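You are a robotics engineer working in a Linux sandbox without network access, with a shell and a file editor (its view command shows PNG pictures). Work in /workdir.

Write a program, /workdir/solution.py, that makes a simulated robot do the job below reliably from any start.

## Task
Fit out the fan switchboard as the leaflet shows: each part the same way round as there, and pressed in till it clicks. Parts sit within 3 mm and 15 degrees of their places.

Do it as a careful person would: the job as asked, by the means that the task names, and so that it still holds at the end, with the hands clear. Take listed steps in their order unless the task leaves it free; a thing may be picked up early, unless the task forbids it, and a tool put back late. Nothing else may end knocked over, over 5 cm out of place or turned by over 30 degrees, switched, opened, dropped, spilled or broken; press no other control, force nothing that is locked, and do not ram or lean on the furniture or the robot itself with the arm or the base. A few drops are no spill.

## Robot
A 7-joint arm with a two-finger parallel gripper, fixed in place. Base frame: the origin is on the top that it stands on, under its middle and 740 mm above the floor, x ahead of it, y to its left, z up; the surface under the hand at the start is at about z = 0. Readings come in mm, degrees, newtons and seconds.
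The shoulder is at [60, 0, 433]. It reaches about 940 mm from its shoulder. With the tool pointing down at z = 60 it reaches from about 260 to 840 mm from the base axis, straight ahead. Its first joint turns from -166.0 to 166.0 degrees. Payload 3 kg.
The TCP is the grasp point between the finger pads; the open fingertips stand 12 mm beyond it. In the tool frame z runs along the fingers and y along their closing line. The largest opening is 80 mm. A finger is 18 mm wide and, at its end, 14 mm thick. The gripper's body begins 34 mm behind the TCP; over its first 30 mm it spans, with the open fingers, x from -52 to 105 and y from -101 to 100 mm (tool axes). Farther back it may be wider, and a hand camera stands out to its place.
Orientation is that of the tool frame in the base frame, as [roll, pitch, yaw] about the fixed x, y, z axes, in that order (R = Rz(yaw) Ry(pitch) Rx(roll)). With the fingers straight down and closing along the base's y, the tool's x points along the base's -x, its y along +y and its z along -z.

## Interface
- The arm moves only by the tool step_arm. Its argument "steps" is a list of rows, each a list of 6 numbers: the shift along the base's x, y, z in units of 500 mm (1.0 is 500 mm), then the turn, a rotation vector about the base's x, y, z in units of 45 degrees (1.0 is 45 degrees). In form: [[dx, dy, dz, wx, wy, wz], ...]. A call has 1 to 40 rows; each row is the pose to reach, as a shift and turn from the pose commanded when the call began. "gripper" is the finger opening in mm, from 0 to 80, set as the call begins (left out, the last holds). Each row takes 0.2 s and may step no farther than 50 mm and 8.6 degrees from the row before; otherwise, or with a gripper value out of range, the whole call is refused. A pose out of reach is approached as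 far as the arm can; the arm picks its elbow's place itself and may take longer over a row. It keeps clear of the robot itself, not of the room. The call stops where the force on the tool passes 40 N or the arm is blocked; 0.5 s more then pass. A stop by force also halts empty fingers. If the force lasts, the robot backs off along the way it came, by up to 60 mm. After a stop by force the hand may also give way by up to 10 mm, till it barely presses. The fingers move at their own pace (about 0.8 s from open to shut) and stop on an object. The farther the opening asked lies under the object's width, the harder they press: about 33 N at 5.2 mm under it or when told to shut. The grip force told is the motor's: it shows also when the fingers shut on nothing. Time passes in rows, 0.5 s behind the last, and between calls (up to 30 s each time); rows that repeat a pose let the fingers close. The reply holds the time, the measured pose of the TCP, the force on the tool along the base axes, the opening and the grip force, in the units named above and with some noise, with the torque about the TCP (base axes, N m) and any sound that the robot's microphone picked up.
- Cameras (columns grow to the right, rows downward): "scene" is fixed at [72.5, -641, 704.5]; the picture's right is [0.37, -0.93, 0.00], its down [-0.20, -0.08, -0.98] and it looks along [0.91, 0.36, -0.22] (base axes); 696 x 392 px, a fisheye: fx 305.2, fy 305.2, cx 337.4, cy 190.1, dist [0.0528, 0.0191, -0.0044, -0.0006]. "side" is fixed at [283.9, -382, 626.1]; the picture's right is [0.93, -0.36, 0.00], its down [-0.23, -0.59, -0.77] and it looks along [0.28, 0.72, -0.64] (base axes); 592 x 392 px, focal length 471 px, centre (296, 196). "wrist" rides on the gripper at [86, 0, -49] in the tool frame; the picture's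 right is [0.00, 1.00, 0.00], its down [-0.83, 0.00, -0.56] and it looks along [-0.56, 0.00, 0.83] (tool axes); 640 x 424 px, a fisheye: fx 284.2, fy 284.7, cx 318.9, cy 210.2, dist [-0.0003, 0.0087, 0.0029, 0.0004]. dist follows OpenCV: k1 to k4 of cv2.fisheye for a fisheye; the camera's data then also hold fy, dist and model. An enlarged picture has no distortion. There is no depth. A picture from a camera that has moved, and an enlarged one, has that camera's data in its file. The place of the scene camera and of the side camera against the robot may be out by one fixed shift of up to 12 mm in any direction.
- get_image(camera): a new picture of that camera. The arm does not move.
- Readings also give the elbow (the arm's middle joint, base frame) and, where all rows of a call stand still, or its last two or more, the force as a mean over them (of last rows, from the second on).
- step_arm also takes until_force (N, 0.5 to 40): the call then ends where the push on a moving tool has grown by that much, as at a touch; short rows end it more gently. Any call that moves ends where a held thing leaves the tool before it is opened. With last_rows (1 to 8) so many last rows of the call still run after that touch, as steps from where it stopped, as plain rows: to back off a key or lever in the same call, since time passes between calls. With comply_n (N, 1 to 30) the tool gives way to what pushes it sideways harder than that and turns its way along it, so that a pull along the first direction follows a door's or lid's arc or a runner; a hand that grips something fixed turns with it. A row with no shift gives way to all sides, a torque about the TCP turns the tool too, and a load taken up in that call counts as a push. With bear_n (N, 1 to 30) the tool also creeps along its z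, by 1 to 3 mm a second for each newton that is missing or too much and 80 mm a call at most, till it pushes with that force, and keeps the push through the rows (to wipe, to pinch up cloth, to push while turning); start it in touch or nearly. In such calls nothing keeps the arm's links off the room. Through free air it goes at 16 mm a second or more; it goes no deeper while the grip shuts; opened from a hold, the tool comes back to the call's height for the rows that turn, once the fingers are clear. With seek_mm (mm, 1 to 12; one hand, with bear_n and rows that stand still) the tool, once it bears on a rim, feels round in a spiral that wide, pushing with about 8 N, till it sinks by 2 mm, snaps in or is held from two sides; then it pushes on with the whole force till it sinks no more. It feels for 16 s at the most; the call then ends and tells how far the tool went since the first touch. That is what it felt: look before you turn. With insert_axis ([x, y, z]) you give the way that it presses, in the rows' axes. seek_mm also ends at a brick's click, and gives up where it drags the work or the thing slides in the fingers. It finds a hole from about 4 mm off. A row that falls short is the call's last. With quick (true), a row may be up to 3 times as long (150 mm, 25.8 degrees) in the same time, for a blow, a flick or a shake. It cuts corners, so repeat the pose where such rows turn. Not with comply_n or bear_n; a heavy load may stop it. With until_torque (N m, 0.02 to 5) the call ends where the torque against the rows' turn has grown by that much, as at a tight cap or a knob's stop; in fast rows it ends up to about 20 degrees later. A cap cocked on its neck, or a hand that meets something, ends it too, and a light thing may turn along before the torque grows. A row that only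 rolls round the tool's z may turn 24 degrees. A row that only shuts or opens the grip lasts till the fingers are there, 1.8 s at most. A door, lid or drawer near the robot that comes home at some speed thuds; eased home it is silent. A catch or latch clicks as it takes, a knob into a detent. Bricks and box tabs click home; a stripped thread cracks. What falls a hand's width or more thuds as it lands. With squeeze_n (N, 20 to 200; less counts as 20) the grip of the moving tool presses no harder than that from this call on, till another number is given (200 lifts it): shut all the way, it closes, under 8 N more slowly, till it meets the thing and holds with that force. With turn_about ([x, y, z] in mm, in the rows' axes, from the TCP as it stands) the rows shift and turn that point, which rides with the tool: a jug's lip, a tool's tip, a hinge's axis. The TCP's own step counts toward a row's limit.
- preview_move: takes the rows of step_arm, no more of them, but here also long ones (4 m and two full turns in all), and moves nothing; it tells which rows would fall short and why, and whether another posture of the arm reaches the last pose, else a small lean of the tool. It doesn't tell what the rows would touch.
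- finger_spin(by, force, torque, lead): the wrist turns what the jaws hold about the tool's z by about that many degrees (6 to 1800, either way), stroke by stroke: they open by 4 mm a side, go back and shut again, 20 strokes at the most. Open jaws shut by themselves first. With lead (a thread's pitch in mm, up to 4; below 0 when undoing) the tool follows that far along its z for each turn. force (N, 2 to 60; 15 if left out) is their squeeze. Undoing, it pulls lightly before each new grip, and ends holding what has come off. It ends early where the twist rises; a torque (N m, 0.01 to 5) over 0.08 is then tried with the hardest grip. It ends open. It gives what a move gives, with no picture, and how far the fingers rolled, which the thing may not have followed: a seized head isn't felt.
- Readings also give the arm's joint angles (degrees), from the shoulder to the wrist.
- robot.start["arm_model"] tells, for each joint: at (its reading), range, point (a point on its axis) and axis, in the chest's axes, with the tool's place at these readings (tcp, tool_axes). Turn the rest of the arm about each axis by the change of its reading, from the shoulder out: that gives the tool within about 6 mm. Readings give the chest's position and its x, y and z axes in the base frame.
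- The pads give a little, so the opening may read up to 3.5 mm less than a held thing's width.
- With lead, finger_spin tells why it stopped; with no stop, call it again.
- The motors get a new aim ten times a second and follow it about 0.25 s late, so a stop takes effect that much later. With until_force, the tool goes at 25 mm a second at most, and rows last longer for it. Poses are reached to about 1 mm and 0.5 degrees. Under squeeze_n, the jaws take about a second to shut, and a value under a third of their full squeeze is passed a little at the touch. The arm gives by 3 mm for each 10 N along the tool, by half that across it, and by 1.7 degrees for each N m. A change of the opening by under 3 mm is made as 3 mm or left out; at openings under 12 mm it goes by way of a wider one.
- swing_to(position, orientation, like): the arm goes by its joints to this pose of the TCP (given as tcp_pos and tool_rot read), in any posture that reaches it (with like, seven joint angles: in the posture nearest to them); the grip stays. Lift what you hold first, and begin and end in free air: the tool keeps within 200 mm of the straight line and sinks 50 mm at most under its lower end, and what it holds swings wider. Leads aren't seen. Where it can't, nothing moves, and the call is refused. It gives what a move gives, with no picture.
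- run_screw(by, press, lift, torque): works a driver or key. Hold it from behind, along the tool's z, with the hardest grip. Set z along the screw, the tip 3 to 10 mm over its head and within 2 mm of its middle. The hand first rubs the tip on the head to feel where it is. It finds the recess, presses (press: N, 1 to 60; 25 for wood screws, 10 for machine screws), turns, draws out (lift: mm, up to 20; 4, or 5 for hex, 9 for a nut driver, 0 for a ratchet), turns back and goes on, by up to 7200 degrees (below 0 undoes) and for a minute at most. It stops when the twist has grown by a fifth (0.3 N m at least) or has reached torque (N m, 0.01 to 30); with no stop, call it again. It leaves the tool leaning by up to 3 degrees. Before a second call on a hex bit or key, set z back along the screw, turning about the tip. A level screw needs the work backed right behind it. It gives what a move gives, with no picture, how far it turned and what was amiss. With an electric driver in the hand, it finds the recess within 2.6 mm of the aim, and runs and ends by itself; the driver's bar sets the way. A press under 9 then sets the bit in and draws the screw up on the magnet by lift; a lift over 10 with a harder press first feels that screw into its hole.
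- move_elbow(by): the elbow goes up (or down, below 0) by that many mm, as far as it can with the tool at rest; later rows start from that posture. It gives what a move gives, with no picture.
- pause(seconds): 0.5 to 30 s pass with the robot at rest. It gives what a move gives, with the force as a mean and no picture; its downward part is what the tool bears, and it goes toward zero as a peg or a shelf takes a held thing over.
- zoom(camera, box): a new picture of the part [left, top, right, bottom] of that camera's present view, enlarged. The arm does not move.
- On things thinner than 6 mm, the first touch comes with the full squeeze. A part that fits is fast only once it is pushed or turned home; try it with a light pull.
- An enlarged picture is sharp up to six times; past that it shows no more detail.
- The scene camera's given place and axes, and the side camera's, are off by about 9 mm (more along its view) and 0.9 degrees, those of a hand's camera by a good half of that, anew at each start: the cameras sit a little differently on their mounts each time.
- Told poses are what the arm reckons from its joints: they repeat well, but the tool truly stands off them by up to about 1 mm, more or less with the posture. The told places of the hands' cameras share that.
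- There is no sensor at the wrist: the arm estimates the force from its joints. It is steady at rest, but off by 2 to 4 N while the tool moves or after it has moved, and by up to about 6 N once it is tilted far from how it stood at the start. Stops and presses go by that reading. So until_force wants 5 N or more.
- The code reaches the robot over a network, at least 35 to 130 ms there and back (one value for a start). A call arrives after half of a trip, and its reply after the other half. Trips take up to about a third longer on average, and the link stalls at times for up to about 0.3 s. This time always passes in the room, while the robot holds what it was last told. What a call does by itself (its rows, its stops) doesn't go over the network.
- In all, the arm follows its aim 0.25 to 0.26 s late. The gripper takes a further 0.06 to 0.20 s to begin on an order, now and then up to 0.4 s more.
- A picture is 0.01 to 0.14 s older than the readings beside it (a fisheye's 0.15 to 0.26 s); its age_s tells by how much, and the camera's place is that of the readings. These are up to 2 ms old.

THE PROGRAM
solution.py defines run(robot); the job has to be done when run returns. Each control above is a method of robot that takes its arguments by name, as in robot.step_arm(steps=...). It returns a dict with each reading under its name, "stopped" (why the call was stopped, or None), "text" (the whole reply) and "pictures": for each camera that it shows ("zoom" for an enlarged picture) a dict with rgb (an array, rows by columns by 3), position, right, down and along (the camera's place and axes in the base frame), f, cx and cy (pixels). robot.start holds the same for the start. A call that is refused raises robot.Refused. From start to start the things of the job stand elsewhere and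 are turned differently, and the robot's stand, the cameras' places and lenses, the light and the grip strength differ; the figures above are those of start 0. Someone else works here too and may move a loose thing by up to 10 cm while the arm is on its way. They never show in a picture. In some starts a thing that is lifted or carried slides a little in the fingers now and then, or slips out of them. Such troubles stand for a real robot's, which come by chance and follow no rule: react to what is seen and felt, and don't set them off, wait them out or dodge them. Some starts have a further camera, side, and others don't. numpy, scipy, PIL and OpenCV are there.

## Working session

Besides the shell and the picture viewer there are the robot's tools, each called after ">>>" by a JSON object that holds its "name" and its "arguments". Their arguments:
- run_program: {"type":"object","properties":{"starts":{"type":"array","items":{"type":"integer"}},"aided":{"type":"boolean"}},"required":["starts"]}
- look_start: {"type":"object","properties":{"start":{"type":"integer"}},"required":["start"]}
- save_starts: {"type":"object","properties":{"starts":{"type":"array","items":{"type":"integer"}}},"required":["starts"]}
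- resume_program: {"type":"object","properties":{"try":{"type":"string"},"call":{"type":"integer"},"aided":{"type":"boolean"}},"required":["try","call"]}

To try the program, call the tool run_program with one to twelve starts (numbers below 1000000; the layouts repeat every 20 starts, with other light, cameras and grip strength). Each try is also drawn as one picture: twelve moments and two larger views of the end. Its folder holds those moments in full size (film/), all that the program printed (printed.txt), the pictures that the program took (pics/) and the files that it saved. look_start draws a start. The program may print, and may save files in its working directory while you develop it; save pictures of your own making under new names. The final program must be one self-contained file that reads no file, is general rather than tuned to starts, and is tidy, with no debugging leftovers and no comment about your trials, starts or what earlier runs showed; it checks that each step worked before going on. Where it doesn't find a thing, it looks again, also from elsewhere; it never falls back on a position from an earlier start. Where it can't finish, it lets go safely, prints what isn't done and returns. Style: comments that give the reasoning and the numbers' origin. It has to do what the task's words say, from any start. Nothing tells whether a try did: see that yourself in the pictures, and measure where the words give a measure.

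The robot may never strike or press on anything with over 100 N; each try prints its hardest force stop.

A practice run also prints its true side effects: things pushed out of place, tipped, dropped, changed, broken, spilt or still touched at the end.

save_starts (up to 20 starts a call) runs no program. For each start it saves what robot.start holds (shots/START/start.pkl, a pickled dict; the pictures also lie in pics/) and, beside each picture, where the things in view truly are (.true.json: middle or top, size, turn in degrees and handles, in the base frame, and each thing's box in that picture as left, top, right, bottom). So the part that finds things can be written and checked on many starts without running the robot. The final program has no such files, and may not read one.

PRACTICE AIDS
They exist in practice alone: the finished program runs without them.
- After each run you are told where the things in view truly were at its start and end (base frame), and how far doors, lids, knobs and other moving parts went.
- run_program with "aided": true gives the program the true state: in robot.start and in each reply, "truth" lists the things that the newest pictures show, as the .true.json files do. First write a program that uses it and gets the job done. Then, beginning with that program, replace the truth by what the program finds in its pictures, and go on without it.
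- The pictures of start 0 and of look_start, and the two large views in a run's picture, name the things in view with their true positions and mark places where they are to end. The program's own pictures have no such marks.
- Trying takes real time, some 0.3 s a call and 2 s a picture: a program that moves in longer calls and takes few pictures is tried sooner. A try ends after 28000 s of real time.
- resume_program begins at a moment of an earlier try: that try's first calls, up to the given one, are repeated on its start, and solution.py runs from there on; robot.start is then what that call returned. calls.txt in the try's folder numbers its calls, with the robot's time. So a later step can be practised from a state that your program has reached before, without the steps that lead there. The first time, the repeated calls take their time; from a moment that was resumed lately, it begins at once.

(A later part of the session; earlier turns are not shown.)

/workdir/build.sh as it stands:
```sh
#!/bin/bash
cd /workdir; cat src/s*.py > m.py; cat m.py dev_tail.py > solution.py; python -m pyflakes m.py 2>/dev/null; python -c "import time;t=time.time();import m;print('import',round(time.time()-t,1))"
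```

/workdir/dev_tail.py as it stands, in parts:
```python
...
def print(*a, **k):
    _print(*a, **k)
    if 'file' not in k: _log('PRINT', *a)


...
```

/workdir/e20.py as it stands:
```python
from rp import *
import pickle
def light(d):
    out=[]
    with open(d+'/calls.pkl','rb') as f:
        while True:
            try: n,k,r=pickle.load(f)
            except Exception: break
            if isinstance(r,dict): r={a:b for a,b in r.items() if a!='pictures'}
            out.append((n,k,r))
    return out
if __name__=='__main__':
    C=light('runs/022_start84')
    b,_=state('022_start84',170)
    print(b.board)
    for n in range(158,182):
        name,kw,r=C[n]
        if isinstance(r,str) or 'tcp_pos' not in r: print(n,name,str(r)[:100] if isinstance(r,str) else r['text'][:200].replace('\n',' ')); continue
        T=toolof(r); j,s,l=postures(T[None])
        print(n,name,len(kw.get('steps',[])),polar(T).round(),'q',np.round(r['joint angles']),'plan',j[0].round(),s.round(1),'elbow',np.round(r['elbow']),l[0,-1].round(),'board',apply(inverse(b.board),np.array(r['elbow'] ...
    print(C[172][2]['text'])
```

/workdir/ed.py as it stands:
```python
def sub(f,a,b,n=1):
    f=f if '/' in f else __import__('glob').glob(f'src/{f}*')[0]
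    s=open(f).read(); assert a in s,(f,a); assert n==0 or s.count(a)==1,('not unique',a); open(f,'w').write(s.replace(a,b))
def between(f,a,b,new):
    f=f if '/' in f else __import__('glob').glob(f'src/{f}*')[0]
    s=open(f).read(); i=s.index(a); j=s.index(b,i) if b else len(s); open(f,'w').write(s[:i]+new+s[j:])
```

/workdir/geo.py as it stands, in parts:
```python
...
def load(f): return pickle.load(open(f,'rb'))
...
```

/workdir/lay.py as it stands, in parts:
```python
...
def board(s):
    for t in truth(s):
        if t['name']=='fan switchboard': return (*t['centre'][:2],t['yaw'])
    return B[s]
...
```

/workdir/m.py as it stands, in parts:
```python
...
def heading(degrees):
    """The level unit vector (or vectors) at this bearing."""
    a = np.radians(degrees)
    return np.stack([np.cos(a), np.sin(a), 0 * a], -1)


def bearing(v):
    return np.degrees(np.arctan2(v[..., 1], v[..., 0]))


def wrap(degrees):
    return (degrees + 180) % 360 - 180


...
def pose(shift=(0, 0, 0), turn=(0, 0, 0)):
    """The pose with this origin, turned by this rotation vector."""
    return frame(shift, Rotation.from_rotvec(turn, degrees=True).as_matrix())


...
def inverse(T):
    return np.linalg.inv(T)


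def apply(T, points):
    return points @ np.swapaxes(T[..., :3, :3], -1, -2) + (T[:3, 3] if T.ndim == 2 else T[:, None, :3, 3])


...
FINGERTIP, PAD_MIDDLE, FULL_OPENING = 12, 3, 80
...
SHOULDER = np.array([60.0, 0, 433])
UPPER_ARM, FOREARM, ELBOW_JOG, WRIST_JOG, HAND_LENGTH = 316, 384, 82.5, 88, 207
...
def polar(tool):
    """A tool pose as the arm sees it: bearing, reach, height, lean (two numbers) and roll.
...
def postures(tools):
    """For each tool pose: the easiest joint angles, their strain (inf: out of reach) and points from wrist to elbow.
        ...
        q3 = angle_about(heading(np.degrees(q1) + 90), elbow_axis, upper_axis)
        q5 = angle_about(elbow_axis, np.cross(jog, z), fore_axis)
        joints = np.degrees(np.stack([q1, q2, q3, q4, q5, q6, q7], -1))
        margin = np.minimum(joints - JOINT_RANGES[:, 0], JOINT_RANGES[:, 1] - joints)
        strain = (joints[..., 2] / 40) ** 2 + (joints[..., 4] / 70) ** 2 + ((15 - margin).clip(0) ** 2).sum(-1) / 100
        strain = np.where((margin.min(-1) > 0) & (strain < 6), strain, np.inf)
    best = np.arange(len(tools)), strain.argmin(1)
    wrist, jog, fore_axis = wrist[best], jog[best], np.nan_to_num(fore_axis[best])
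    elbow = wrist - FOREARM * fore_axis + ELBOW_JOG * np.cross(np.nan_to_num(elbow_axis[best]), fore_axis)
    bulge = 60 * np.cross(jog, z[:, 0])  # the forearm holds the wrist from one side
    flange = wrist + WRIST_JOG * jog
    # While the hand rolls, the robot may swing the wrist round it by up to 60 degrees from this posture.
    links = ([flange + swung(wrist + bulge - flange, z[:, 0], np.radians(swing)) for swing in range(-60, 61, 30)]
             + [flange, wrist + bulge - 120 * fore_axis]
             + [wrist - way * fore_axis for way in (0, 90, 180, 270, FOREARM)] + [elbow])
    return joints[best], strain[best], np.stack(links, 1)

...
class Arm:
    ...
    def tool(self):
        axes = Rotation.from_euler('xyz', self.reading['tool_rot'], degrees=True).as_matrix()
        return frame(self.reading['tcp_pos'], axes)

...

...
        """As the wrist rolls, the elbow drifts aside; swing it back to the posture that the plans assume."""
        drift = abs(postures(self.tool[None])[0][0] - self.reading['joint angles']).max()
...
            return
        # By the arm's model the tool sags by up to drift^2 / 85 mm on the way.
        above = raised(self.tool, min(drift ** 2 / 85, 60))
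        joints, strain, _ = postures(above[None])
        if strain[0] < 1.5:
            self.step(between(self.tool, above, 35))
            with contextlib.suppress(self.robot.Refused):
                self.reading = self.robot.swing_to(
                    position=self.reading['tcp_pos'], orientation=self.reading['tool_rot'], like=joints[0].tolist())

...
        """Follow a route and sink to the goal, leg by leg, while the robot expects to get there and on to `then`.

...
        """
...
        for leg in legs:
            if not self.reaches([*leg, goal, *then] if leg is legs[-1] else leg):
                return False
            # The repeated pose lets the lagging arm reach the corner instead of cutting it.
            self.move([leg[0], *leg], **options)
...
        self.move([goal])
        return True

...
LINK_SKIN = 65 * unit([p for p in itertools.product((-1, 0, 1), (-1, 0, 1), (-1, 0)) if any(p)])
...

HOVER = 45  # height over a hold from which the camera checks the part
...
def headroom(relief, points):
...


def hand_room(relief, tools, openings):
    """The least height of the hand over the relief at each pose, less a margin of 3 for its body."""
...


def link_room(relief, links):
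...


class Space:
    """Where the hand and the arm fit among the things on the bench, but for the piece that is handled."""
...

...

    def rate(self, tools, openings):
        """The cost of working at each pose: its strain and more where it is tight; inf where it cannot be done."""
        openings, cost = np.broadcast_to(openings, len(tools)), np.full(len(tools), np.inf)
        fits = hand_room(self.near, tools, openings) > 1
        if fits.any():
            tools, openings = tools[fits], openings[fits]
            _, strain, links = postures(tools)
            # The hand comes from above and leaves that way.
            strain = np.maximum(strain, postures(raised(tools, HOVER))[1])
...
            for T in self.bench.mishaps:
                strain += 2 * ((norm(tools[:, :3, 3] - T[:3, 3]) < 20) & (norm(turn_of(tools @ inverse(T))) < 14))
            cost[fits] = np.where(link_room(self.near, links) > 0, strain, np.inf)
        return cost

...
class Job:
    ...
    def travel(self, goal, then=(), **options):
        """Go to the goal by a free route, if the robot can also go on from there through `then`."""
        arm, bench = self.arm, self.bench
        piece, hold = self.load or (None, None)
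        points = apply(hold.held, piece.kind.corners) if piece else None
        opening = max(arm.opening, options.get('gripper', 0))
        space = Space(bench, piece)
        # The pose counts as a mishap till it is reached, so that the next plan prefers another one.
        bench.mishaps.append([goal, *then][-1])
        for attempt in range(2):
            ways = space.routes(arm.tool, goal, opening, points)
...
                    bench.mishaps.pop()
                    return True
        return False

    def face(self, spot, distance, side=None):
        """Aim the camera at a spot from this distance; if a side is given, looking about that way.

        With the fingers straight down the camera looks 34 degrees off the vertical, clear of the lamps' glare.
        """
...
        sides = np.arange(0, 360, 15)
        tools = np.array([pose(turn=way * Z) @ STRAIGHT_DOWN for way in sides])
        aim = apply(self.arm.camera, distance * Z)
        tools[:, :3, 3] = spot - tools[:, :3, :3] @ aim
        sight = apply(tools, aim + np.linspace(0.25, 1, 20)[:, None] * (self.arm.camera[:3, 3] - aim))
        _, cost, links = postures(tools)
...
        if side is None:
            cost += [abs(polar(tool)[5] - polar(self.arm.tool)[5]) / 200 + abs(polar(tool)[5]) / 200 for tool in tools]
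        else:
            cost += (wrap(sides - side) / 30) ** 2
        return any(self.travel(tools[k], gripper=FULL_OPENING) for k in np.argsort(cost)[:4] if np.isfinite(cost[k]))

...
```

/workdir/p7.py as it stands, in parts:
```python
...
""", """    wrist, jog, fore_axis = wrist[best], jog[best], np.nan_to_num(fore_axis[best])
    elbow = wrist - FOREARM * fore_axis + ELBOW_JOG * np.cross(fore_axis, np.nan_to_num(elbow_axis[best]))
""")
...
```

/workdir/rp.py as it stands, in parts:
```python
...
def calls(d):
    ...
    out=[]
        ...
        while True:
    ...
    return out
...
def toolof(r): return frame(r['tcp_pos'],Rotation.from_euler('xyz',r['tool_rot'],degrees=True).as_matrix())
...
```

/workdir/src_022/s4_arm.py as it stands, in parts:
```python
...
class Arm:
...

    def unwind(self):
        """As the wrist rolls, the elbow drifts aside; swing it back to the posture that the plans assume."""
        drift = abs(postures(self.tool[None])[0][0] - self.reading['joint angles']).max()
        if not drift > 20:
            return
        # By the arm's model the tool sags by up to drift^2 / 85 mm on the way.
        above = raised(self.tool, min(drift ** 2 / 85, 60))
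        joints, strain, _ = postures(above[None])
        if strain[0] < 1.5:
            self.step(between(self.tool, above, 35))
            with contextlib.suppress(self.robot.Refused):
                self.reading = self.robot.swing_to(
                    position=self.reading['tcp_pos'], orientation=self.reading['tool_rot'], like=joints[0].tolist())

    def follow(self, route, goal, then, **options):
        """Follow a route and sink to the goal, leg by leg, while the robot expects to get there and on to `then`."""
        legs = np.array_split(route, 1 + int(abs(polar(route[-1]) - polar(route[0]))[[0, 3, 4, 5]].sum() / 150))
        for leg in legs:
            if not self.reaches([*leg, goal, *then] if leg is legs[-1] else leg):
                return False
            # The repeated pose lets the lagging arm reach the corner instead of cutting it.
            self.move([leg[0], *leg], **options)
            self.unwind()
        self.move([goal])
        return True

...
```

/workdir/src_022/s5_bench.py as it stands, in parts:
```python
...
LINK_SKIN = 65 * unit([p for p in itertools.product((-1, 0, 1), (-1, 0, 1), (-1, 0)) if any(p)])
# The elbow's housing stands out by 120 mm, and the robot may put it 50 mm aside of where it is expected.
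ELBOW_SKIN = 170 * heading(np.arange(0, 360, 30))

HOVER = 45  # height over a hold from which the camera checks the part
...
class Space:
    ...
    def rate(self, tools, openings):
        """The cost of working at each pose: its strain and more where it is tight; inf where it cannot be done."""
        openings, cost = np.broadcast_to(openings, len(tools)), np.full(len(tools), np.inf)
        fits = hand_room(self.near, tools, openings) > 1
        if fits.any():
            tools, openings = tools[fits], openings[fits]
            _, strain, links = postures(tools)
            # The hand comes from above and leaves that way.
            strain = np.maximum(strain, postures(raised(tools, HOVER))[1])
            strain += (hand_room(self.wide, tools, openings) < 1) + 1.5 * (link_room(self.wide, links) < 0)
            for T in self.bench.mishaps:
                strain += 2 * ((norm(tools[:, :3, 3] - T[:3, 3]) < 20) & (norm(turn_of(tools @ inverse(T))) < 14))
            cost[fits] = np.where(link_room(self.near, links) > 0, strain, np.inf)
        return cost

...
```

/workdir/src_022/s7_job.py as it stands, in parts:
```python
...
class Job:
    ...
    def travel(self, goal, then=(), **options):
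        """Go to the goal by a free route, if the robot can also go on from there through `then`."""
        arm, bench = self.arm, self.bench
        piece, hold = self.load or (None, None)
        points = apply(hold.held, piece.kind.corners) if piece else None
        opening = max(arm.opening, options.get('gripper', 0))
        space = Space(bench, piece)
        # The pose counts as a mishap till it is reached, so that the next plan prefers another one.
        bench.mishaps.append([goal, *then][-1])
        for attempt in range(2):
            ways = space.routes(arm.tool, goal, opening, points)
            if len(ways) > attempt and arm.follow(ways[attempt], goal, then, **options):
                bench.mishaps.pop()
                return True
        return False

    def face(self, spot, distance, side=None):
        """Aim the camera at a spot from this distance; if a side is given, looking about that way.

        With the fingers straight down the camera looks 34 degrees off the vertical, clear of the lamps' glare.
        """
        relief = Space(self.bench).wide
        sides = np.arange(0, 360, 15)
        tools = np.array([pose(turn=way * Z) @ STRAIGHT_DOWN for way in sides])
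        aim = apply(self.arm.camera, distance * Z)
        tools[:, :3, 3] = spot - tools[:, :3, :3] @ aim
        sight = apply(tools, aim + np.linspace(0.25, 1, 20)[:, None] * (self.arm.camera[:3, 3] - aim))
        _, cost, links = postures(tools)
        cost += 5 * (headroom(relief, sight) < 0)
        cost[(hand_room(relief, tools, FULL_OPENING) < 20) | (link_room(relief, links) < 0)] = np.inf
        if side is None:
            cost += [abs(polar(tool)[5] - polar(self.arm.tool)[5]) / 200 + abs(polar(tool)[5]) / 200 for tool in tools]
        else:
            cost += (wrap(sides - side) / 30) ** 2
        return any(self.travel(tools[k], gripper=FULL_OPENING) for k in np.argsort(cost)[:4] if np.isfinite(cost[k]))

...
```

```bash
cd /workdir && cat > p8.py <<'EOF'
from ed import *
sub('s4', "wrist - FOREARM * fore_axis + ELBOW_JOG * np.cross(fore_axis, np.nan_to_num(elbow_axis[best]))",
          "wrist - FOREARM * fore_axis + ELBOW_JOG * np.cross(np.nan_to_num(elbow_axis[best]), fore_axis)")
sub('s4', '''    def unwind(self):
        """As the wrist rolls, the elbow drifts aside; swing it back to the posture that the plans assume."""
        drift = abs(postures(self.tool[None])[0][0] - self.reading['joint angles']).max()
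        if not drift > 20:
''', '''    def unwind(self, tolerance):
        """As the wrist rolls, the elbow drifts aside; swing it back to the posture that the plans assume."""
        drift = abs(postures(self.tool[None])[0][0] - self.reading['joint angles']).max()
        if not drift > tolerance:
''')
sub('s4', '''    def follow(self, route, goal, then, **options):
        """Follow a route and sink to the goal, leg by leg, while the robot expects to get there and on to `then`."""
        legs = np.array_split(route, 1 + int(abs(polar(route[-1]) - polar(route[0]))[[0, 3, 4, 5]].sum() / 150))
''', '''    def follow(self, route, goal, then, cramped, **options):
        """Follow a route and sink to the goal, leg by leg, while the robot expects to get there and on to `then`.

        The elbow drifts by up to 0.8 mm for each degree that a leg turns, so near a wall the legs are short.
        """
        turn, tolerance = (45, 6) if cramped else (150, 20)
        legs = np.array_split(route, 1 + int(abs(polar(route[-1]) - polar(route[0]))[[0, 3, 4, 5]].sum() / turn))
''')
sub('s4', "            self.unwind()\n", "            self.unwind(tolerance)\n")
sub('s5', '''# The elbow's housing stands out by 120 mm, and the robot may put it 50 mm aside of where it is expected.
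ELBOW_SKIN = 170 * heading(np.arange(0, 360, 30))
''', '''# The elbow's housing stands out by 120 mm, and it drifts aside by up to 50 in a short turn, 120 in a long one.
ELBOW_SKIN, ELBOW_SWEEP = (radius * heading(np.arange(0, 360, 30)) for radius in (170, 240))
''')
sub('s5', '''    def rate(self, tools, openings):''', '''    def cramped(self, links):
        """For each posture: whether a long turn could swing the elbow against a wall."""
        return headroom(self.wide, links[:, -1:] + ELBOW_SWEEP) < 0

    def rate(self, tools, openings):''')
sub('s5', '''            strain += (hand_room(self.wide, tools, openings) < 1) + 1.5 * (link_room(self.wide, links) < 0)
''', '''            strain += hand_room(self.wide, tools, openings) < 1
            strain += 1.5 * ((link_room(self.wide, links) < 0) | self.cramped(links))
''')
sub('s7', '''            if len(ways) > attempt and arm.follow(ways[attempt], goal, then, **options):
                bench.mishaps.pop()
                return True
''', '''            for way in ways[attempt:attempt + 1]:
                if arm.follow(way, goal, then, space.cramped(postures(way)[2]).any(), **options):
                    bench.mishaps.pop()
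                    return True
''')
sub('s7', '''        relief = Space(self.bench).wide
''', '''        space = Space(self.bench)
''')
sub('s7', '''        cost += 5 * (headroom(relief, sight) < 0)
        cost[(hand_room(relief, tools, FULL_OPENING) < 20) | (link_room(relief, links) < 0)] = np.inf
''', '''        cost += 5 * (headroom(space.wide, sight) < 0) + 1.5 * space.cramped(links)
        cost[(hand_room(space.wide, tools, FULL_OPENING) < 20) | (link_room(space.wide, links) < 0)] = np.inf
''')
EOF
python p8.py; ./build.sh; python e20.py | sed -n '5,14p' | sed 's/.*elbow/elbow/' | cut -c1-100; time python t_route.py - 4 3 17 16 11
```

```text
import 0.8
elbow [317.  -3. 635.] [313.  28. 638.] board [-347.   36.  635.] None
elbow [296. -17. 659.] [291.  26. 662.] board [-333.   14.  659.] None
elbow [292.  25. 662.] [292.  26. 662.] board [-375.   11.  662.] None
161 preview_move every row is in reach
elbow [305. -50. 643.] [307. -16. 646.] board [-300.   23.  643.] None
elbow [290. -55. 659.] [292. -15. 662.] board [-295.    8.  659.] None
elbow [292. -20. 662.] [292. -15. 662.] board [-330.   10.  662.] None
elbow [308. -20. 645.] [308. -15. 645.] board [-330.   27.  645.] None
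elbow [332. -16. 614.] [332. -13. 614.] board [-334.   50.  614.] None
elbow [332. -16. 614.] [332. -13. 614.] board [-334.   50.  614.] None
start 4 None moves 26 worst 2.4
start 3 None moves 28 worst 6.4
start 17 None moves 26 worst 3.0
start 16 None moves 26 worst 3.9
start 11 None moves 24 worst 3.3
mean length, over board, near holes, height [464.94  76.32   0.   111.14]
real	1m54.423s
user	1m54.056s
sys	0m0.536s
```

```bash
cd /workdir && cp -r src src_023 && (nohup nice python t_route.py - 0 1 2 5 6 7 8 9 10 12 13 14 15 18 19 > tr_a.txt 2>&1 &) ; awk 'length>120' m.py | wc -l
```

```text
0
```

>>> {"name": "run_program", "arguments": {"starts": [104,124,144]}}

```text
start 104: the program ran to its end; ended at 1187 s after 697 calls; force stops 0; side effects: none; picture: runs/023_start104/film.png
truly, at the start (base frame, mm): white switch module middle [451.0, -72.0, 11.0], turned 46.0 degrees; white switch module middle [27.0, -199.0, 11.0], turned -127.0 degrees; white switch module middle [425.0, -367.0, 11.0], turned 168.0 degrees; white switch module middle [276.0, -91.0, 11.0], turned 99.0 degrees; red indicator module middle [381.0, -179.0, 11.0], turned -145.0 degrees; ivory fuse holder middle [295.0, -10.0, 11.0], turned -108.0 degrees; cream fan regulator middle [138.0, -665.0, 20.0], turned 69.0 degrees; grey dimmer module middle [456.0, -667.0, 11.0], turned 102.0 degrees; white socket module middle [370.0, -525.0, 15.0], turned 119.0 degrees; green fuse carrier middle [95.0, -383.0, 8.0], turned 29.0 degrees; blue regulator knob middle [252.0, -652.0, 8.0], turned -8.0 degrees; black dimmer knob middle [202.0, -553.0, 8.0], turned 68.0 degrees; fan switchboard middle [283.0, -350.0, 23.0], turned -90.0 degrees
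truly, at the end (base frame, mm): white switch module middle [320.0, -336.0, 42.0], turned -90.0 degrees; white switch module middle [320.0, -276.0, 42.0], turned -90.0 degrees; white switch module middle [320.0, -366.0, 42.0], turned -90.0 degrees; white switch module middle [320.0, -306.0, 42.0], turned -90.0 degrees; red indicator module middle [320.0, -396.0, 41.0], turned 90.0 degrees; ivory fuse holder middle [320.0, -426.0, 39.0], turned 90.0 degrees; cream fan regulator middle [248.0, -288.0, 44.0], turned -90.0 degrees; grey dimmer module middle [248.0, -351.0, 44.0], turned 90.0 degrees; white socket module middle [248.0, -414.0, 39.0], turned -90.0 degrees; green fuse carrier middle [320.0, -426.0, 57.0], turned 90.0 degrees; blue regulator knob middle [248.0, -288.0, 63.0], turned -90.0 degrees; black dimmer knob middle [248.0, -351.0, 63.0], turned 68.0 degrees; fan switchboard middle [284.0, -351.0, 23.0], turned -90.0 degrees; leaflet middle [570.0, -340.0, 133.0], turned -91.0 degrees
Step 6: the ivory fuse holder is not where it was.
Step 6: the ivory fuse holder is not where it was.
All parts are fitted.
calls 697 cpu 84

start 124: the program ran to its end; ended at 1132 s after 669 calls; force stops 0; side effects: none; picture: runs/023_start124/film.png
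truly, at the start (base frame, mm): white switch module middle [451.0, -72.0, 11.0], turned 46.0 degrees; white switch module middle [27.0, -199.0, 11.0], turned -127.0 degrees; white switch module middle [425.0, -367.0, 11.0], turned 168.0 degrees; white switch module middle [276.0, -91.0, 11.0], turned 99.0 degrees; red indicator module middle [381.0, -179.0, 11.0], turned -145.0 degrees; ivory fuse holder middle [295.0, -10.0, 11.0], turned -108.0 degrees; cream fan regulator middle [138.0, -665.0, 20.0], turned 69.0 degrees; grey dimmer module middle [456.0, -667.0, 11.0], turned 102.0 degrees; white socket module middle [370.0, -525.0, 15.0], turned 119.0 degrees; green fuse carrier middle [95.0, -383.0, 8.0], turned 29.0 degrees; blue regulator knob middle [252.0, -652.0, 8.0], turned -8.0 degrees; black dimmer knob middle [202.0, -553.0, 8.0], turned 68.0 degrees; leaflet middle [570.0, -340.0, 133.0], turned -91.0 degrees; fan switchboard middle [283.0, -350.0, 23.0], turned -90.0 degrees
truly, at the end (base frame, mm): white switch module middle [319.0, -334.0, 42.0], turned -90.0 degrees; white switch module middle [319.0, -274.0, 42.0], turned -90.0 degrees; white switch module middle [319.0, -364.0, 42.0], turned -91.0 degrees; white switch module middle [319.0, -304.0, 42.0], turned -91.0 degrees; red indicator module middle [319.0, -394.0, 41.0], turned -90.0 degrees; ivory fuse holder middle [319.0, -424.0, 39.0], turned 90.0 degrees; cream fan regulator middle [247.0, -286.0, 44.0], turned -90.0 degrees; grey dimmer module middle [247.0, -349.0, 44.0], turned 90.0 degrees; white socket module middle [247.0, -412.0, 39.0], turned -90.0 degrees; green fuse carrier middle [318.0, -424.0, 57.0], turned -90.0 degrees; blue regulator knob middle [247.0, -286.0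, 63.0], turned -90.0 degrees; black dimmer knob middle [247.0, -349.0, 63.0], turned 127.0 degrees; fan switchboard middle [283.0, -349.0, 23.0], turned -90.0 degrees; leaflet middle [570.0, -340.0, 133.0], turned -91.0 degrees
All parts are fitted.
calls 669 cpu 79

start 144: the program ran to its end; ended at 33 s after 34 calls; force stops 2, the hardest at 40 N; side effects: none; picture: runs/023_start144/film.png
truly, at the start (base frame, mm): white switch module middle [451.0, -72.0, 11.0], turned 46.0 degrees; white switch module middle [27.0, -199.0, 11.0], turned -127.0 degrees; white switch module middle [425.0, -367.0, 11.0], turned 168.0 degrees; white switch module middle [276.0, -91.0, 11.0], turned 99.0 degrees; red indicator module middle [381.0, -180.0, 11.0], turned -146.0 degrees; ivory fuse holder middle [295.0, -10.0, 11.0], turned -108.0 degrees; cream fan regulator middle [137.0, -665.0, 20.0], turned 69.0 degrees; grey dimmer module middle [455.0, -667.0, 11.0], turned 102.0 degrees; white socket module middle [369.0, -525.0, 15.0], turned 119.0 degrees; green fuse carrier middle [95.0, -384.0, 8.0], turned 29.0 degrees; blue regulator knob middle [252.0, -652.0, 8.0], turned -8.0 degrees; black dimmer knob middle [202.0, -553.0, 8.0], turned 68.0 degrees; leaflet middle [570.0, -341.0, 133.0], turned -91.0 degrees; fan switchboard middle [283.0, -350.0, 23.0], turned -90.0 degrees
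truly, at the end (base frame, mm): white switch module middle [451.0, -72.0, 11.0], turned 46.0 degrees; white switch module middle [27.0, -199.0, 11.0], turned -127.0 degrees; white switch module middle [425.0, -367.0, 11.0], turned 168.0 degrees; white switch module middle [276.0, -91.0, 11.0], turned 99.0 degrees; red indicator module middle [381.0, -180.0, 11.0], turned -146.0 degrees; ivory fuse holder middle [295.0, -10.0, 11.0], turned -108.0 degrees; cream fan regulator middle [137.0, -665.0, 20.0], turned 69.0 degrees; grey dimmer module middle [455.0, -667.0, 11.0], turned 102.0 degrees; white socket module middle [369.0, -525.0, 15.0], turned 119.0 degrees; green fuse carrier middle [95.0, -384.0, 8.0], turned 29.0 degrees; blue regulator knob middle [252.0, -652.0, 8.0], turned -8.0 degrees; black dimmer knob middle [202.0, -553.0, 8.0], turned 68.0 degrees
Survey: the arm stopped in row 9: the force on the tool passed its limit at 40 N (the readings are from after the stop).
Survey: the arm stopped in row 9: the force on the tool passed its limit at 40 N (the readings are from after the stop).
Survey: the arm stopped in row 10: the arm was blocked (forearm on something outside).
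Not fitted: white switch, white switch, white switch, white switch, red indicator, ivory fuse holder, green fuse carrier, cream fan regulator, grey dimmer, white socket, black dimmer knob, blue regulator knob.
calls 34 cpu 1
```

```bash
cd /workdir && cat tr_a.txt && cat > e22.py <<'EOF'
from e20 import *
import sys
d=sys.argv[1]
C=light('runs/'+d)
for n,(name,kw,r) in enumerate(C[:int(sys.argv[2])]):
    if isinstance(r,str) or 'tcp_pos' not in r: print(n,name,kw.get('box','')); continue
    print(n,name,len(kw.get('steps',[])),np.round(r['tcp_pos']),polar(toolof(r)).round(),np.round(r['wrist_force']),(r.get('stopped') or '')[:60])
EOF
python e22.py 023_start144 40; ls runs/023_start144/pics | head -30; grep -n "def board_guesses" -A48 src/s3_vision.py
```

```text
start 0 None moves 24 worst 3.2
start 1 None moves 27 worst 4.8
start 2 None moves 23 worst 3.2
start 5 None moves 26 worst 2.8
start 6 None moves 21 worst 3.4
start 7 None moves 26 worst 4.8
start 8 None moves 24 worst 4.2
start 9 None moves 26 worst 4.1
start 10 None moves 24 worst 4.5
start 12 None moves 22 worst 4.1
start 13 None moves 26 worst 3.9
start 14 None moves 25 worst 3.3
start 15 None moves 25 worst 2.6
start 18 None moves 26 worst 3.0
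start 19 None moves 23 worst 2.6
mean length, over board, near holes, height [482.04  67.72   0.   111.76]
0 start 0 [ 467. -131.  315.] [-18. 427. 315.  -0.   0. -18.] [0. 0. 0.] 
1 preview_move 
2 step_arm 6 [ 459. -129.  380.] [-18. 420. 380.   0.  -0.   0.] [ 1. -0. -1.] 
3 step_arm 1 [ 459. -129.  390.] [-18. 420. 390.   0.   0.   0.] [-1. -1. -3.] 
4 swing_to 0 [ 459. -128.  390.] [-18. 420. 390.   0.   0.   0.] [-1.  0. -0.] 
5 step_arm 2 [ 460. -129.  380.] [-18. 420. 380.   0.   0.  -0.] [-0.  0. -0.] 
6 get_image 
7 preview_move 
8 step_arm 8 [480.   0. 381.] [  0. 420. 381.  -0.  -0.   0.] [ 1. -2. -2.] 
9 step_arm 2 [480.  -0. 379.] [ -0. 420. 379.  -0.   0.   0.] [ 0. -2. -1.] 
10 get_image 
11 preview_move 
12 step_arm 15 [454. 146. 380.] [ 20. 420. 380.  -0.  -0.   0.] [ 0.  0. -1.] stopped in row 9: the force on the tool passed its limit at 
13 preview_move 
14 step_arm 4 [454. 146. 380.] [ 20. 420. 380.  -0.  -0.   0.] [-0. -1. -2.] 
15 step_arm 2 [454. 146. 380.] [ 20. 420. 380.   0.   0.  -0.] [ 1. -0. -1.] 
16 get_image 
17 preview_move 
18 step_arm 8 [479.   0. 380.] [  0. 419. 380.  -0.  -0.  -0.] [ 2.  1. -1.] 
19 step_arm 2 [480.   0. 380.] [  0. 421. 380.   0.   0.  -0.] [ 1.  0. -1.] 
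20 get_image 
21 preview_move 
22 step_arm 15 [453. 146. 380.] [ 20. 419. 380.  -1.   0.  -0.] [-0.  2. -1.] stopped in row 9: the force on the tool passed its limit at 
23 preview_move 
24 step_arm 4 [454. 148. 380.] [ 21. 421. 380.  -0.  -0.  -0.] [-0. -0. -1.] 
25 step_arm 2 [453. 146. 380.] [ 20. 420. 380.   0.  -0.   0.] [-1. -1. -3.] 
26 get_image 
27 preview_move 
28 step_arm 8 [480.  -1. 380.] [ -0. 420. 380.  -0.   0.  -0.] [-0.  3. -1.] 
29 step_arm 2 [481.   0. 381.] [  0. 421. 381.   0.  -0.   0.] [ 0.  1. -2.] 
30 get_image 
31 preview_move 
32 step_arm 15 [452. 149. 380.] [ 21. 419. 380.   0.  -0.   0.] [ 0. -1. -0.] stopped in row 10: the arm was blocked (forearm on something
33 preview_move 
34 step_arm 5 [453. 137. 349.] [ 19. 416. 349.   0.   0.  -1.] [-1.  0. -2.] stopped in row 5: the arm was blocked; the commanded pose is
000_scene.json
000_scene.png
000_side.json
000_side.png
000_wrist.json
000_wrist.png
007_wrist.json
007_wrist.png
011_wrist.json
011_wrist.png
018_wrist.json
018_wrist.png
023_wrist.json
023_wrist.png
030_wrist.json
030_wrist.png
034_wrist.json
034_wrist.png
391:def board_guesses(view):
392-    """Rough poses of brown boxes of the board's size in a wide picture, the likeliest first."""
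393-    grid = level_grid(BOARD_TOP * Z, 250, 8)
394-    brown = (misfit(view.shades(grid), 'wood') < 0.5) & view.sees(grid) & (norm(grid) < 900)
395-    density = cv2.blur(brown.astype(np.float32), (21, 21))
396-    guesses = []
397-    while density.max() > 0.3 and len(guesses) < 4:
398-        spot = grid[np.unravel_index(density.argmax(), density.shape)]
399-        density[norm(grid - spot) < 180] = 0
400-        area = Patch(view, spot, 4)
401-        guesses.append(max((area.slide([BOX], pose(spot - BOARD_TOP * Z, yaw * Z), 100) for yaw in range(0, 180, 5)),
402-                           key=lambda guess: guess[0]))
403-    return [T for _, share, T in sorted(guesses, key=lambda guess: -guess[0]) if share > 0.25]
404-
405-
406-def fit_board(view, guess):
407-    """The board's pose from a rough one that may be half a turn off; the holes tell which way round."""
408-    fits = []
409-    for turn in HALF_TURNS:
410-        T, _ = fit_edges(view, BOARD_LINES, guess @ pose(turn=turn * Z), (25, 25, 1, 0.2, 0.2, 8))
411-        fits.append(fit_edges(view, BOARD_LINES, T, (8, 8, 20, 1, 1, 1)))
412-    return max(fits, key=lambda fit: fit[1])
413-
414-
415-def calibrate(views, board, mount):
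416-    """The camera's mounting error and the board's pose that make all views of the board agree.
417-
418-    The told mount is off by some 5 mm and half a degree, more than a hole's lead-in forgives.
419-    The board's size and height are known and views from different sides show the rest.
420-    """
421-    for _ in range(2):
422-        effects, gaps = [], []
423-        for view in views:
424-            view.correct(mount)
425-            seen_at, support = fit_edges(view, BOARD_LINES, board, (14, 14, 16, 1, 1, 1))
426-            seen_at, support = fit_edges(view, BOARD_LINES, seen_at, (3, 3, 4, 1, 1, 1))
427-            if support < 0.5:
428-                continue
429-            points, across = view.outline(BOARD_LINES, seen_at, ())
430-            axes, lever = view.tool[:3, :3], np.radians(np.cross(points - view.tool[:3, 3], across))
431-            board_turn = np.radians(np.cross(points - board[:3, 3], across))[:, 2]
432-            weight = np.sqrt(10 / len(points)) / 0.3
433-            effects.append(np.c_[-across @ axes, -lever @ axes, across[:, :2], board_turn] * weight)
434-            gaps.append(dot(points - apply(board @ inverse(seen_at), points), across) * weight)
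435-        if not gaps:
436-            raise Setback('the board could not be measured')
437-        prior = np.diag([1 / 6] * 3 + [1 / 0.5] * 3 + [1e-3] * 3)
438-        so_far = np.r_[mount[:3, 3], turn_of(mount), 0, 0, 0]
439-        step = np.linalg.lstsq(np.vstack([*effects, prior]), np.concatenate([*gaps, -prior @ so_far]), rcond=None)[0]
```

View /workdir/runs/023_start144/film.png

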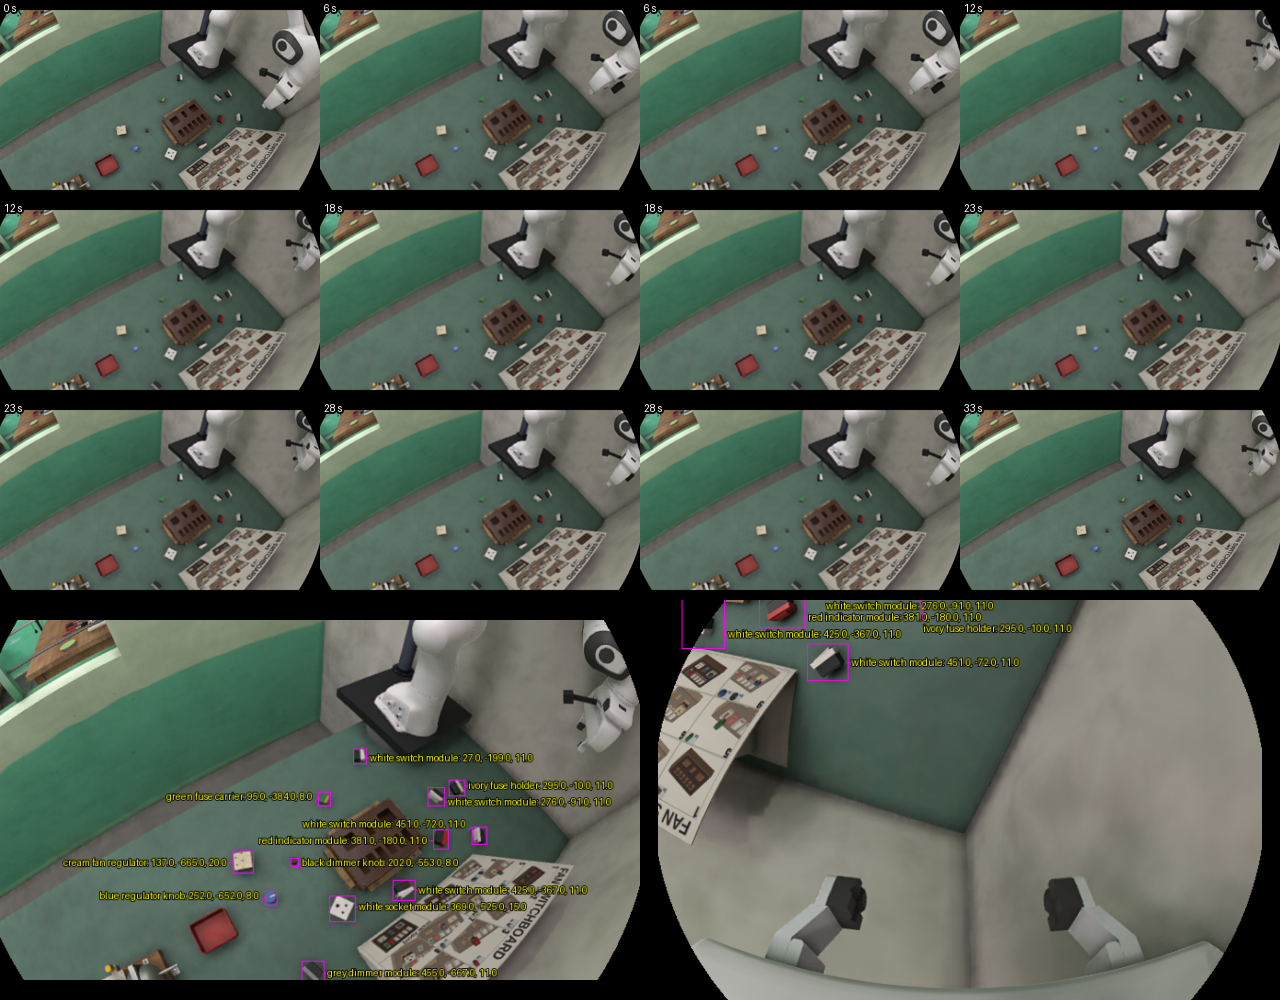

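```bash
cd /workdir && ls shots | tr '\n' ' '; cat t_board.py; cat tr.py; sed -n 1,110p src/s3_vision.py
```

```text
0 1 10 11 12 13 14 15 16 17 18 19 2 3 4 5 6 7 8 9 from m import *; import geo,lay,time,tr
for s in range(20):
    st=geo.load(f'shots/{s}/start.pkl'); x,y,a=lay.board(s)
    tool=frame(st['tcp_pos'],Rotation.from_euler('xyz',st['tool_rot'],degrees=True).as_matrix())
    t=time.time(); v=View(st['pictures']['wrist'],tool,80,np.eye(4)); G=board_guesses(v); t1=time.time()
    out=[]
    for g in G:
        T,sup=fit_board(v,g); out.append(((g[:2,3]-(x,y)).round(),(T[:3,3]-(x,y,0)).round(),round(wrap(bearing(T[:3,0])-a)),round(sup,2)))
    B=pose((x,y,0),a*Z); L=find_leaflet(v,B); lt=[t for t in tr.truth(s) if t['name']=='leaflet']
    print(s,out,None if L is None else (apply(L,np.array([0,96.5,0]))[:2].round(),round(bearing(L[:3,0]))),[(l['centre'][:2],l['yaw']) for l in lt],round(t1-t,1),round(time.time()-t1,1))
import json,glob,numpy as np
def truth(s):
    T={}
    for f in glob.glob(f'shots/{s}/pics/*.true.json'):
        for t in json.load(open(f))['things']:
            T[(t['name'],tuple(t['centre']))]=t
    return sorted(T.values(),key=lambda t:t['name'])
if __name__=='__main__':
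  names={}
  for s in range(20):
    T=truth(s)
    print('==',s,len(T), ' | '.join(f"{''.join(w[:3] for w in t['name'].split()[:2])} {t['centre'][0]:.0f},{t['centre'][1]:.0f},{t['centre'][2]:.0f} y{t['yaw']:.0f} t{t.get('tilt')}" for t in T))
    for t in T: names.setdefault(t['name'],set()).add((tuple(t['size']),t.get('tilt'),tuple(t['foot_top_z']),tuple(k for k in t if k not in('name','centre','size','yaw','tilt','foot_top_z','box'))))
  for n in names: print(n,names[n])
# ---------------------------------------------------------------- seeing

def camera_pose(picture):
    return frame(picture['position'], np.c_[picture['right'], picture['down'], picture['along']])


def pixels(lens, local):
    """Where points, given in the camera's axes, show in a picture made with this lens."""
    x, y, z = np.moveaxis(local, -1, 0)
    if lens.get('model') == 'fisheye':
        off_axis = np.hypot(x, y) + 1e-9
        angle = np.arctan2(off_axis, z)
        scale = angle * np.polyval([*lens['dist'][::-1], 1], angle ** 2) / off_axis
    else:
        scale = 1 / np.maximum(z, 1e-3)
    return np.stack([lens['cx'] - 0.5 + lens['f'] * scale * x,
                     lens['cy'] - 0.5 + lens.get('fy', lens['f']) * scale * y], -1)


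def shade_of(rgb):
    """Log brightness and the log ratios red : green and blue : green. Against the table's
    own shade these hardly change with exposure, light and colour cast."""
    red, green, blue = np.moveaxis(rgb + 8, -1, 0)
    level = (red + green + blue) / 3
    # The camera squeezes its highlights together, which would make white pass for grey.
    return np.log(np.stack([level + 2 * (level - 230).clip(0), red / green, blue / green], -1))


# Shades relative to the table's, from pictures under many lights. For each colour: the ranges
# of brightness, red and blue on faces that look up, then on steep faces.
SHADES = {
    'table': [((-0.7, 0.5), (-0.04, 0.04), (-0.04, 0.03))] * 2,
    'dark': [((-0.85, -0.05), (0.16, 0.27), (0.04, 0.15)), ((-1.7, -0.8), (0.04, 0.19), (-0.04, 0.09))],
    'white': [((0.6, 1.1), (0.17, 0.26), (0.05, 0.12)), ((-0.4, 0.7), (0.13, 0.24), (-0.03, 0.08))],
    'grey': [((0.05, 0.45), (0.18, 0.24), (0.1, 0.16)), ((-0.75, 0.15), (0.11, 0.21), (0.01, 0.14))],
    'ivory': [((0.35, 1.0), (0.24, 0.3), (-0.1, -0.03)), ((-0.4, 0.55), (0.17, 0.27), (-0.17, -0.06))],
    'pocket': [((-1.1, 0.5), (0.22, 0.31), (-0.13, -0.02))] * 2,
    'metal': [((-0.3, 1.0), (0.11, 0.29), (-0.14, 0.15))] * 2,
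    'red': [((-0.35, 0.4), (0.7, 1.5), (-0.07, 0.1)), ((-1.1, 0.1), (0.7, 1.55), (-0.13, 0.04))],
    'green': [((-0.25, 0.35), (-0.42, -0.15), (-0.33, -0.14)), ((-1.2, -0.3), (-0.52, -0.2), (-0.36, -0.2))],
    'brass': [((-0.1, 0.9), (0.2, 0.38), (-0.46, -0.18)), ((-0.9, -0.1), (0.03, 0.25), (-0.55, -0.33))],
    'blue': [((-0.1, 0.5), (-0.25, 0.1), (0.28, 0.62)), ((-1.1, -0.3), (-0.33, -0.12), (0.3, 0.57))],
    'wood': [((-0.9, 0.0), (0.38, 0.6), (-0.15, 0.0)), ((-1.2, -0.2), (0.3, 0.6), (-0.3, 0.0))],
}
SHADE_SLACK = np.array([0.15, 0.03, 0.03])


def misfit(shades, colour, steep=False):
    """How far shades lie outside a colour's range: 0 inside it, 1 at three times the slack or more."""
    low, high = np.array(SHADES[colour][int(steep)]).T
    excess = np.maximum(low - shades, shades - high).clip(0) / SHADE_SLACK
    return np.minimum(dot(excess, excess) / 9, 1)


class View:
    """A picture of the wrist camera, and where that camera stood."""

    def __init__(self, picture, tool, opening, mount):
        self.picture, self.tool = picture, tool
        self.rgb = cv2.GaussianBlur(picture['rgb'].astype(np.float32), (0, 0), 1.0)
        self.hand = [(solid, tool) for solid in hand_solids(opening)[:3]]
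        self.correct(mount)
        # The table's shade is that of the commonest grey-green in the picture.
        shades = shade_of(self.rgb[::4, ::4]).reshape(-1, 3)
        self.table = np.array([4.6, -0.19, -0.12])
        for window in (0.12, 0.06, 0.04):
            alike = (abs(shades - self.table)[:, 1:] < window).all(1) & (shades[:, 0] > 3.6)
            if alike.any():
                self.table = np.median(shades[alike], 0)

    def correct(self, mount):
        """`mount` is the pose, in the tool's frame, by which the camera sits off its told place."""
        self.pose = self.tool @ mount @ inverse(self.tool) @ camera_pose(self.picture)
        self.eye = self.pose[:3, 3]

    def pixels(self, points):
        return pixels(self.picture, (points - self.eye) @ self.pose[:3, :3])

    def pixel_size(self, point):
        return norm(point - self.eye) / self.picture['f']

    def colours(self, points):
        """The colours seen at a two-dimensional array of points."""
        return cv2.remap(self.rgb, self.pixels(points).astype(np.float32), None, cv2.INTER_CUBIC,
                         borderMode=cv2.BORDER_REPLICATE).clip(0, 255)

    def shades(self, points):
        colours = self.colours(points)
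        shades = shade_of(colours) - self.table
        # Where red and green are burnt out their ratio is lost. Only white and ivory get so bright; blue tells which.
        burnt = colours[..., :2].min(-1) > 243
        white, ivory = (np.mean(SHADES[colour][0], 1) for colour in ('white', 'ivory'))
        shades[burnt] = np.where((colours[burnt][:, 2:] > 243) | (shades[burnt][:, 2:] > 0.045), white, ivory)
        return shades

    def sees(self, points, blockers=(), margin=1.0):
        """Which points lie in the picture, hidden neither by the hand nor by a (solid, pose) blocker."""
        flat = points.reshape(-1, 3)
        where = self.pixels(flat)
        seen = ((where > 3) & (where < np.array(self.rgb.shape[1::-1]) - 4)).all(1)
        for solid, T in [*self.hand, *blockers]:
            back = inverse(T)
            seen[seen] = ~solid.hides(apply(back, flat[seen]), apply(back, self.eye), margin)
        return seen.reshape(points.shape[:-1])

    def outline(self, solids, T, blockers):
        size = max(np.ptp(solid.corners, axis=0).max() for solid in solids)
        points, across = outline(solids, apply(inverse(T), self.eye), min(size / 30, 5))
        points, across = apply(T, points), across @ T[:3, :3].T
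        seen = self.sees(points, blockers)
```

>>> {"name": "save_starts", "arguments": {"starts": [144,164,184,204,224,143,163,183,157,177,197,148,168,152,172,158,178,160,161,171]}}

```text
shots/144: start.pkl, pics/000_scene.true.json, pics/000_wrist.true.json, pics/000_side.true.json
shots/164: start.pkl, pics/000_scene.true.json, pics/000_wrist.true.json, pics/000_side.true.json
shots/184: start.pkl, pics/000_scene.true.json, pics/000_wrist.true.json, pics/000_side.true.json
shots/204: start.pkl, pics/000_scene.true.json, pics/000_wrist.true.json, pics/000_side.true.json
shots/224: start.pkl, pics/000_scene.true.json, pics/000_wrist.true.json, pics/000_side.true.json
shots/143: start.pkl, pics/000_scene.true.json, pics/000_wrist.true.json, pics/000_side.true.json
shots/163: start.pkl, pics/000_scene.true.json, pics/000_wrist.true.json, pics/000_side.true.json
shots/183: start.pkl, pics/000_scene.true.json, pics/000_wrist.true.json, pics/000_side.true.json
shots/157: start.pkl, pics/000_scene.true.json, pics/000_wrist.true.json, pics/000_side.true.json
shots/177: start.pkl, pics/000_scene.true.json, pics/000_wrist.true.json, pics/000_side.true.json
shots/197: start.pkl, pics/000_scene.true.json, pics/000_wrist.true.json, pics/000_side.true.json
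shots/148: start.pkl, pics/000_scene.true.json, pics/000_wrist.true.json, pics/000_side.true.json
shots/168: start.pkl, pics/000_scene.true.json, pics/000_wrist.true.json, pics/000_side.true.json
shots/152: start.pkl, pics/000_scene.true.json, pics/000_wrist.true.json, pics/000_side.true.json
shots/172: start.pkl, pics/000_scene.true.json, pics/000_wrist.true.json, pics/000_side.true.json
shots/158: start.pkl, pics/000_scene.true.json, pics/000_wrist.true.json, pics/000_side.true.json
shots/178: start.pkl, pics/000_scene.true.json, pics/000_wrist.true.json, pics/000_side.true.json
shots/160: start.pkl, pics/000_scene.true.json, pics/000_wrist.true.json, pics/000_side.true.json
shots/161: start.pkl, pics/000_scene.true.json, pics/000_wrist.true.json, pics/000_side.true.json
shots/171: start.pkl, pics/000_scene.true.json, pics/000_wrist.true.json, pics/000_side.true.json
```

```bash
cd /workdir && cat > e23.py <<'EOF'
from e20 import *
import geo,lay,os
S={}
for d in glob.glob('shots/*'):
    S[int(d[6:])]=geo.load(d+'/start.pkl')
for d in glob.glob('runs/*_start*'):
    s=int(d.split('start')[1].split('_')[0])
    if s not in S and os.path.exists(d+'/calls.pkl'):
        r=pickle.load(open(d+'/calls.pkl','rb'))[2]
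        if r['clock']==0: S[s]=r
L={}
for s,r in S.items():
    x,y,a=lay.board(s%20); B=pose((x,y,0),a*Z); T=toolof(r); p=polar(T); q=apply(inverse(B),T[:3,3])
    L.setdefault(s%20,[]).append(f"{s}:[{wrap(p[0]-bearing(B[:3,3]-SHOULDER)):.0f} r{p[1]:.0f} z{p[2]:.0f} ro{p[5]:.0f} w{min(q[0]+590,390-q[1]):.0f}]")
for k in sorted(L):
    x,y,a=lay.board(k); print(k,(round(x),round(y),a),' '.join(L[k]))
EOF
python e23.py
```

```text
0 (554, 153, -135) 160:[-25 r426 z266 ro-8 w293] 0:[50 r396 z341 ro67 w680] 60:[-42 r430 z256 ro-25 w228] 80:[41 r494 z322 ro58 w567]
1 (518, 189, -135.0) 1:[46 r445 z256 ro69 w640] 161:[-11 r456 z266 ro11 w326] 61:[24 r442 z302 ro47 w594]
2 (483, 153, -135) 2:[52 r464 z297 ro72 w585] 82:[-36 r427 z342 ro-16 w209] 62:[-10 r426 z338 ro10 w336]
3 (283, 450, -90.0) 3:[17 r403 z352 ro81 w550] 163:[33 r406 z304 ro97 w637] 183:[-33 r450 z352 ro31 w226] 143:[-11 r446 z310 ro52 w341] 83:[23 r426 z288 ro87 w587] 43:[8 r397 z345 ro72 w490] 63:[22 r431 z309 ro86 w581]
4 (283, -350, -90.0) 184:[4 r447 z260 ro-54 w347] 204:[27 r472 z296 ro-31 w207] 144:[40 r427 z315 ro-18 w206] 164:[25 r435 z310 ro-33 w248] 4:[-38 r549 z266 ro-96 w667] 224:[-41 r387 z330 ro-98 w623] 124:[15 r431 z332 ro-43 w297] 44:[4 r499 z280 ro-54 w317] 64:[-16 r429 z312 ro-73 w488] 84:[-15 r538 z342 ro-73 w452] 104:[-33 r442 z314 ro-91 w616]
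5 (483, 153, -135.0) 5:[40 r474 z263 ro59 w538] 45:[-34 r395 z268 ro-14 w243] 65:[12 r508 z278 ro32 w469] 85:[-26 r426 z312 ro-7 w248]
6 (518, 118, -135.0) 6:[11 r505 z350 ro25 w460] 46:[31 r441 z265 ro45 w556] 86:[23 r511 z344 ro37 w491]
7 (518, 189, -135) 7:[51 r432 z332 ro73 w667] 87:[-43 r429 z328 ro-21 w189] 47:[4 r505 z326 ro26 w416]
8 (350, -283, 180.0) 8:[1 r382 z296 ro-44 w409] 168:[-32 r466 z347 ro-76 w220] 148:[-22 r439 z324 ro-66 w272] 88:[31 r397 z306 ro-14 w494] 68:[28 r424 z290 ro-17 w474]
9 (448, 118, -135.0) 9:[-45 r491 z257 ro-28 w110] 49:[31 r465 z300 ro48 w483]
10 (448, 47, -135.0) 10:[3 r425 z291 ro10 w386] 90:[2 r437 z344 ro9 w376] 50:[-32 r434 z346 ro-25 w223] 30:[-23 r410 z250 ro-16 w273]
11 (483, 153, -135) 11:[54 r465 z316 ro74 w592] 171:[26 r467 z325 ro46 w531] 91:[27 r437 z260 ro47 w561] 31:[-44 r378 z304 ro-24 w229] 51:[-23 r425 z295 ro-3 w266]
12 (450, -233, 180.0) 152:[14 r427 z304 ro-17 w498] 172:[-20 r387 z276 ro-51 w322] 12:[10 r433 z350 ro-21 w470] 72:[-47 r435 z314 ro-78 w198] 32:[38 r426 z265 ro7 w558] 52:[-39 r484 z262 ro-70 w168]
13 (483, 83, -135.0) 13:[8 r388 z327 ro19 w459] 33:[10 r406 z351 ro21 w468] 93:[2 r382 z333 ro13 w426] 53:[31 r438 z285 ro42 w510]
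14 (448, 47, -135.0) 14:[35 r473 z356 ro42 w426] 54:[21 r506 z336 ro28 w414] 34:[-15 r426 z266 ro-8 w290]
15 (448, 47, -135.0) 15:[-35 r400 z291 ro-28 w248] 55:[-41 r434 z349 ro-34 w205] 35:[12 r431 z309 ro19 w445]
16 (448, 118, -135.0) 16:[5 r451 z358 ro22 w407] 36:[-29 r377 z337 ro-12 w264] 76:[-13 r425 z280 ro4 w300]
17 (233, 450, -90.0) 17:[-10 r495 z255 ro59 w310] 177:[-42 r506 z329 ro27 w112] 157:[17 r506 z333 ro86 w530] 197:[47 r357 z275 ro116 w718] 57:[36 r497 z353 ro105 w561] 77:[-29 r513 z317 ro40 w171] 37:[-24 r412 z265 ro45 w272]
18 (350, -283, 180) 158:[9 r442 z323 ro-35 w420] 178:[1 r443 z274 ro-44 w366] 18:[-40 r479 z355 ro-85 w196] 78:[57 r442 z337 ro13 w449] 98:[50 r388 z320 ro6 w494]
19 (448, 118, -135.0) 19:[17 r509 z327 ro34 w449] 39:[-18 r421 z345 ro-1 w277] 79:[44 r484 z324 ro61 w483]
```

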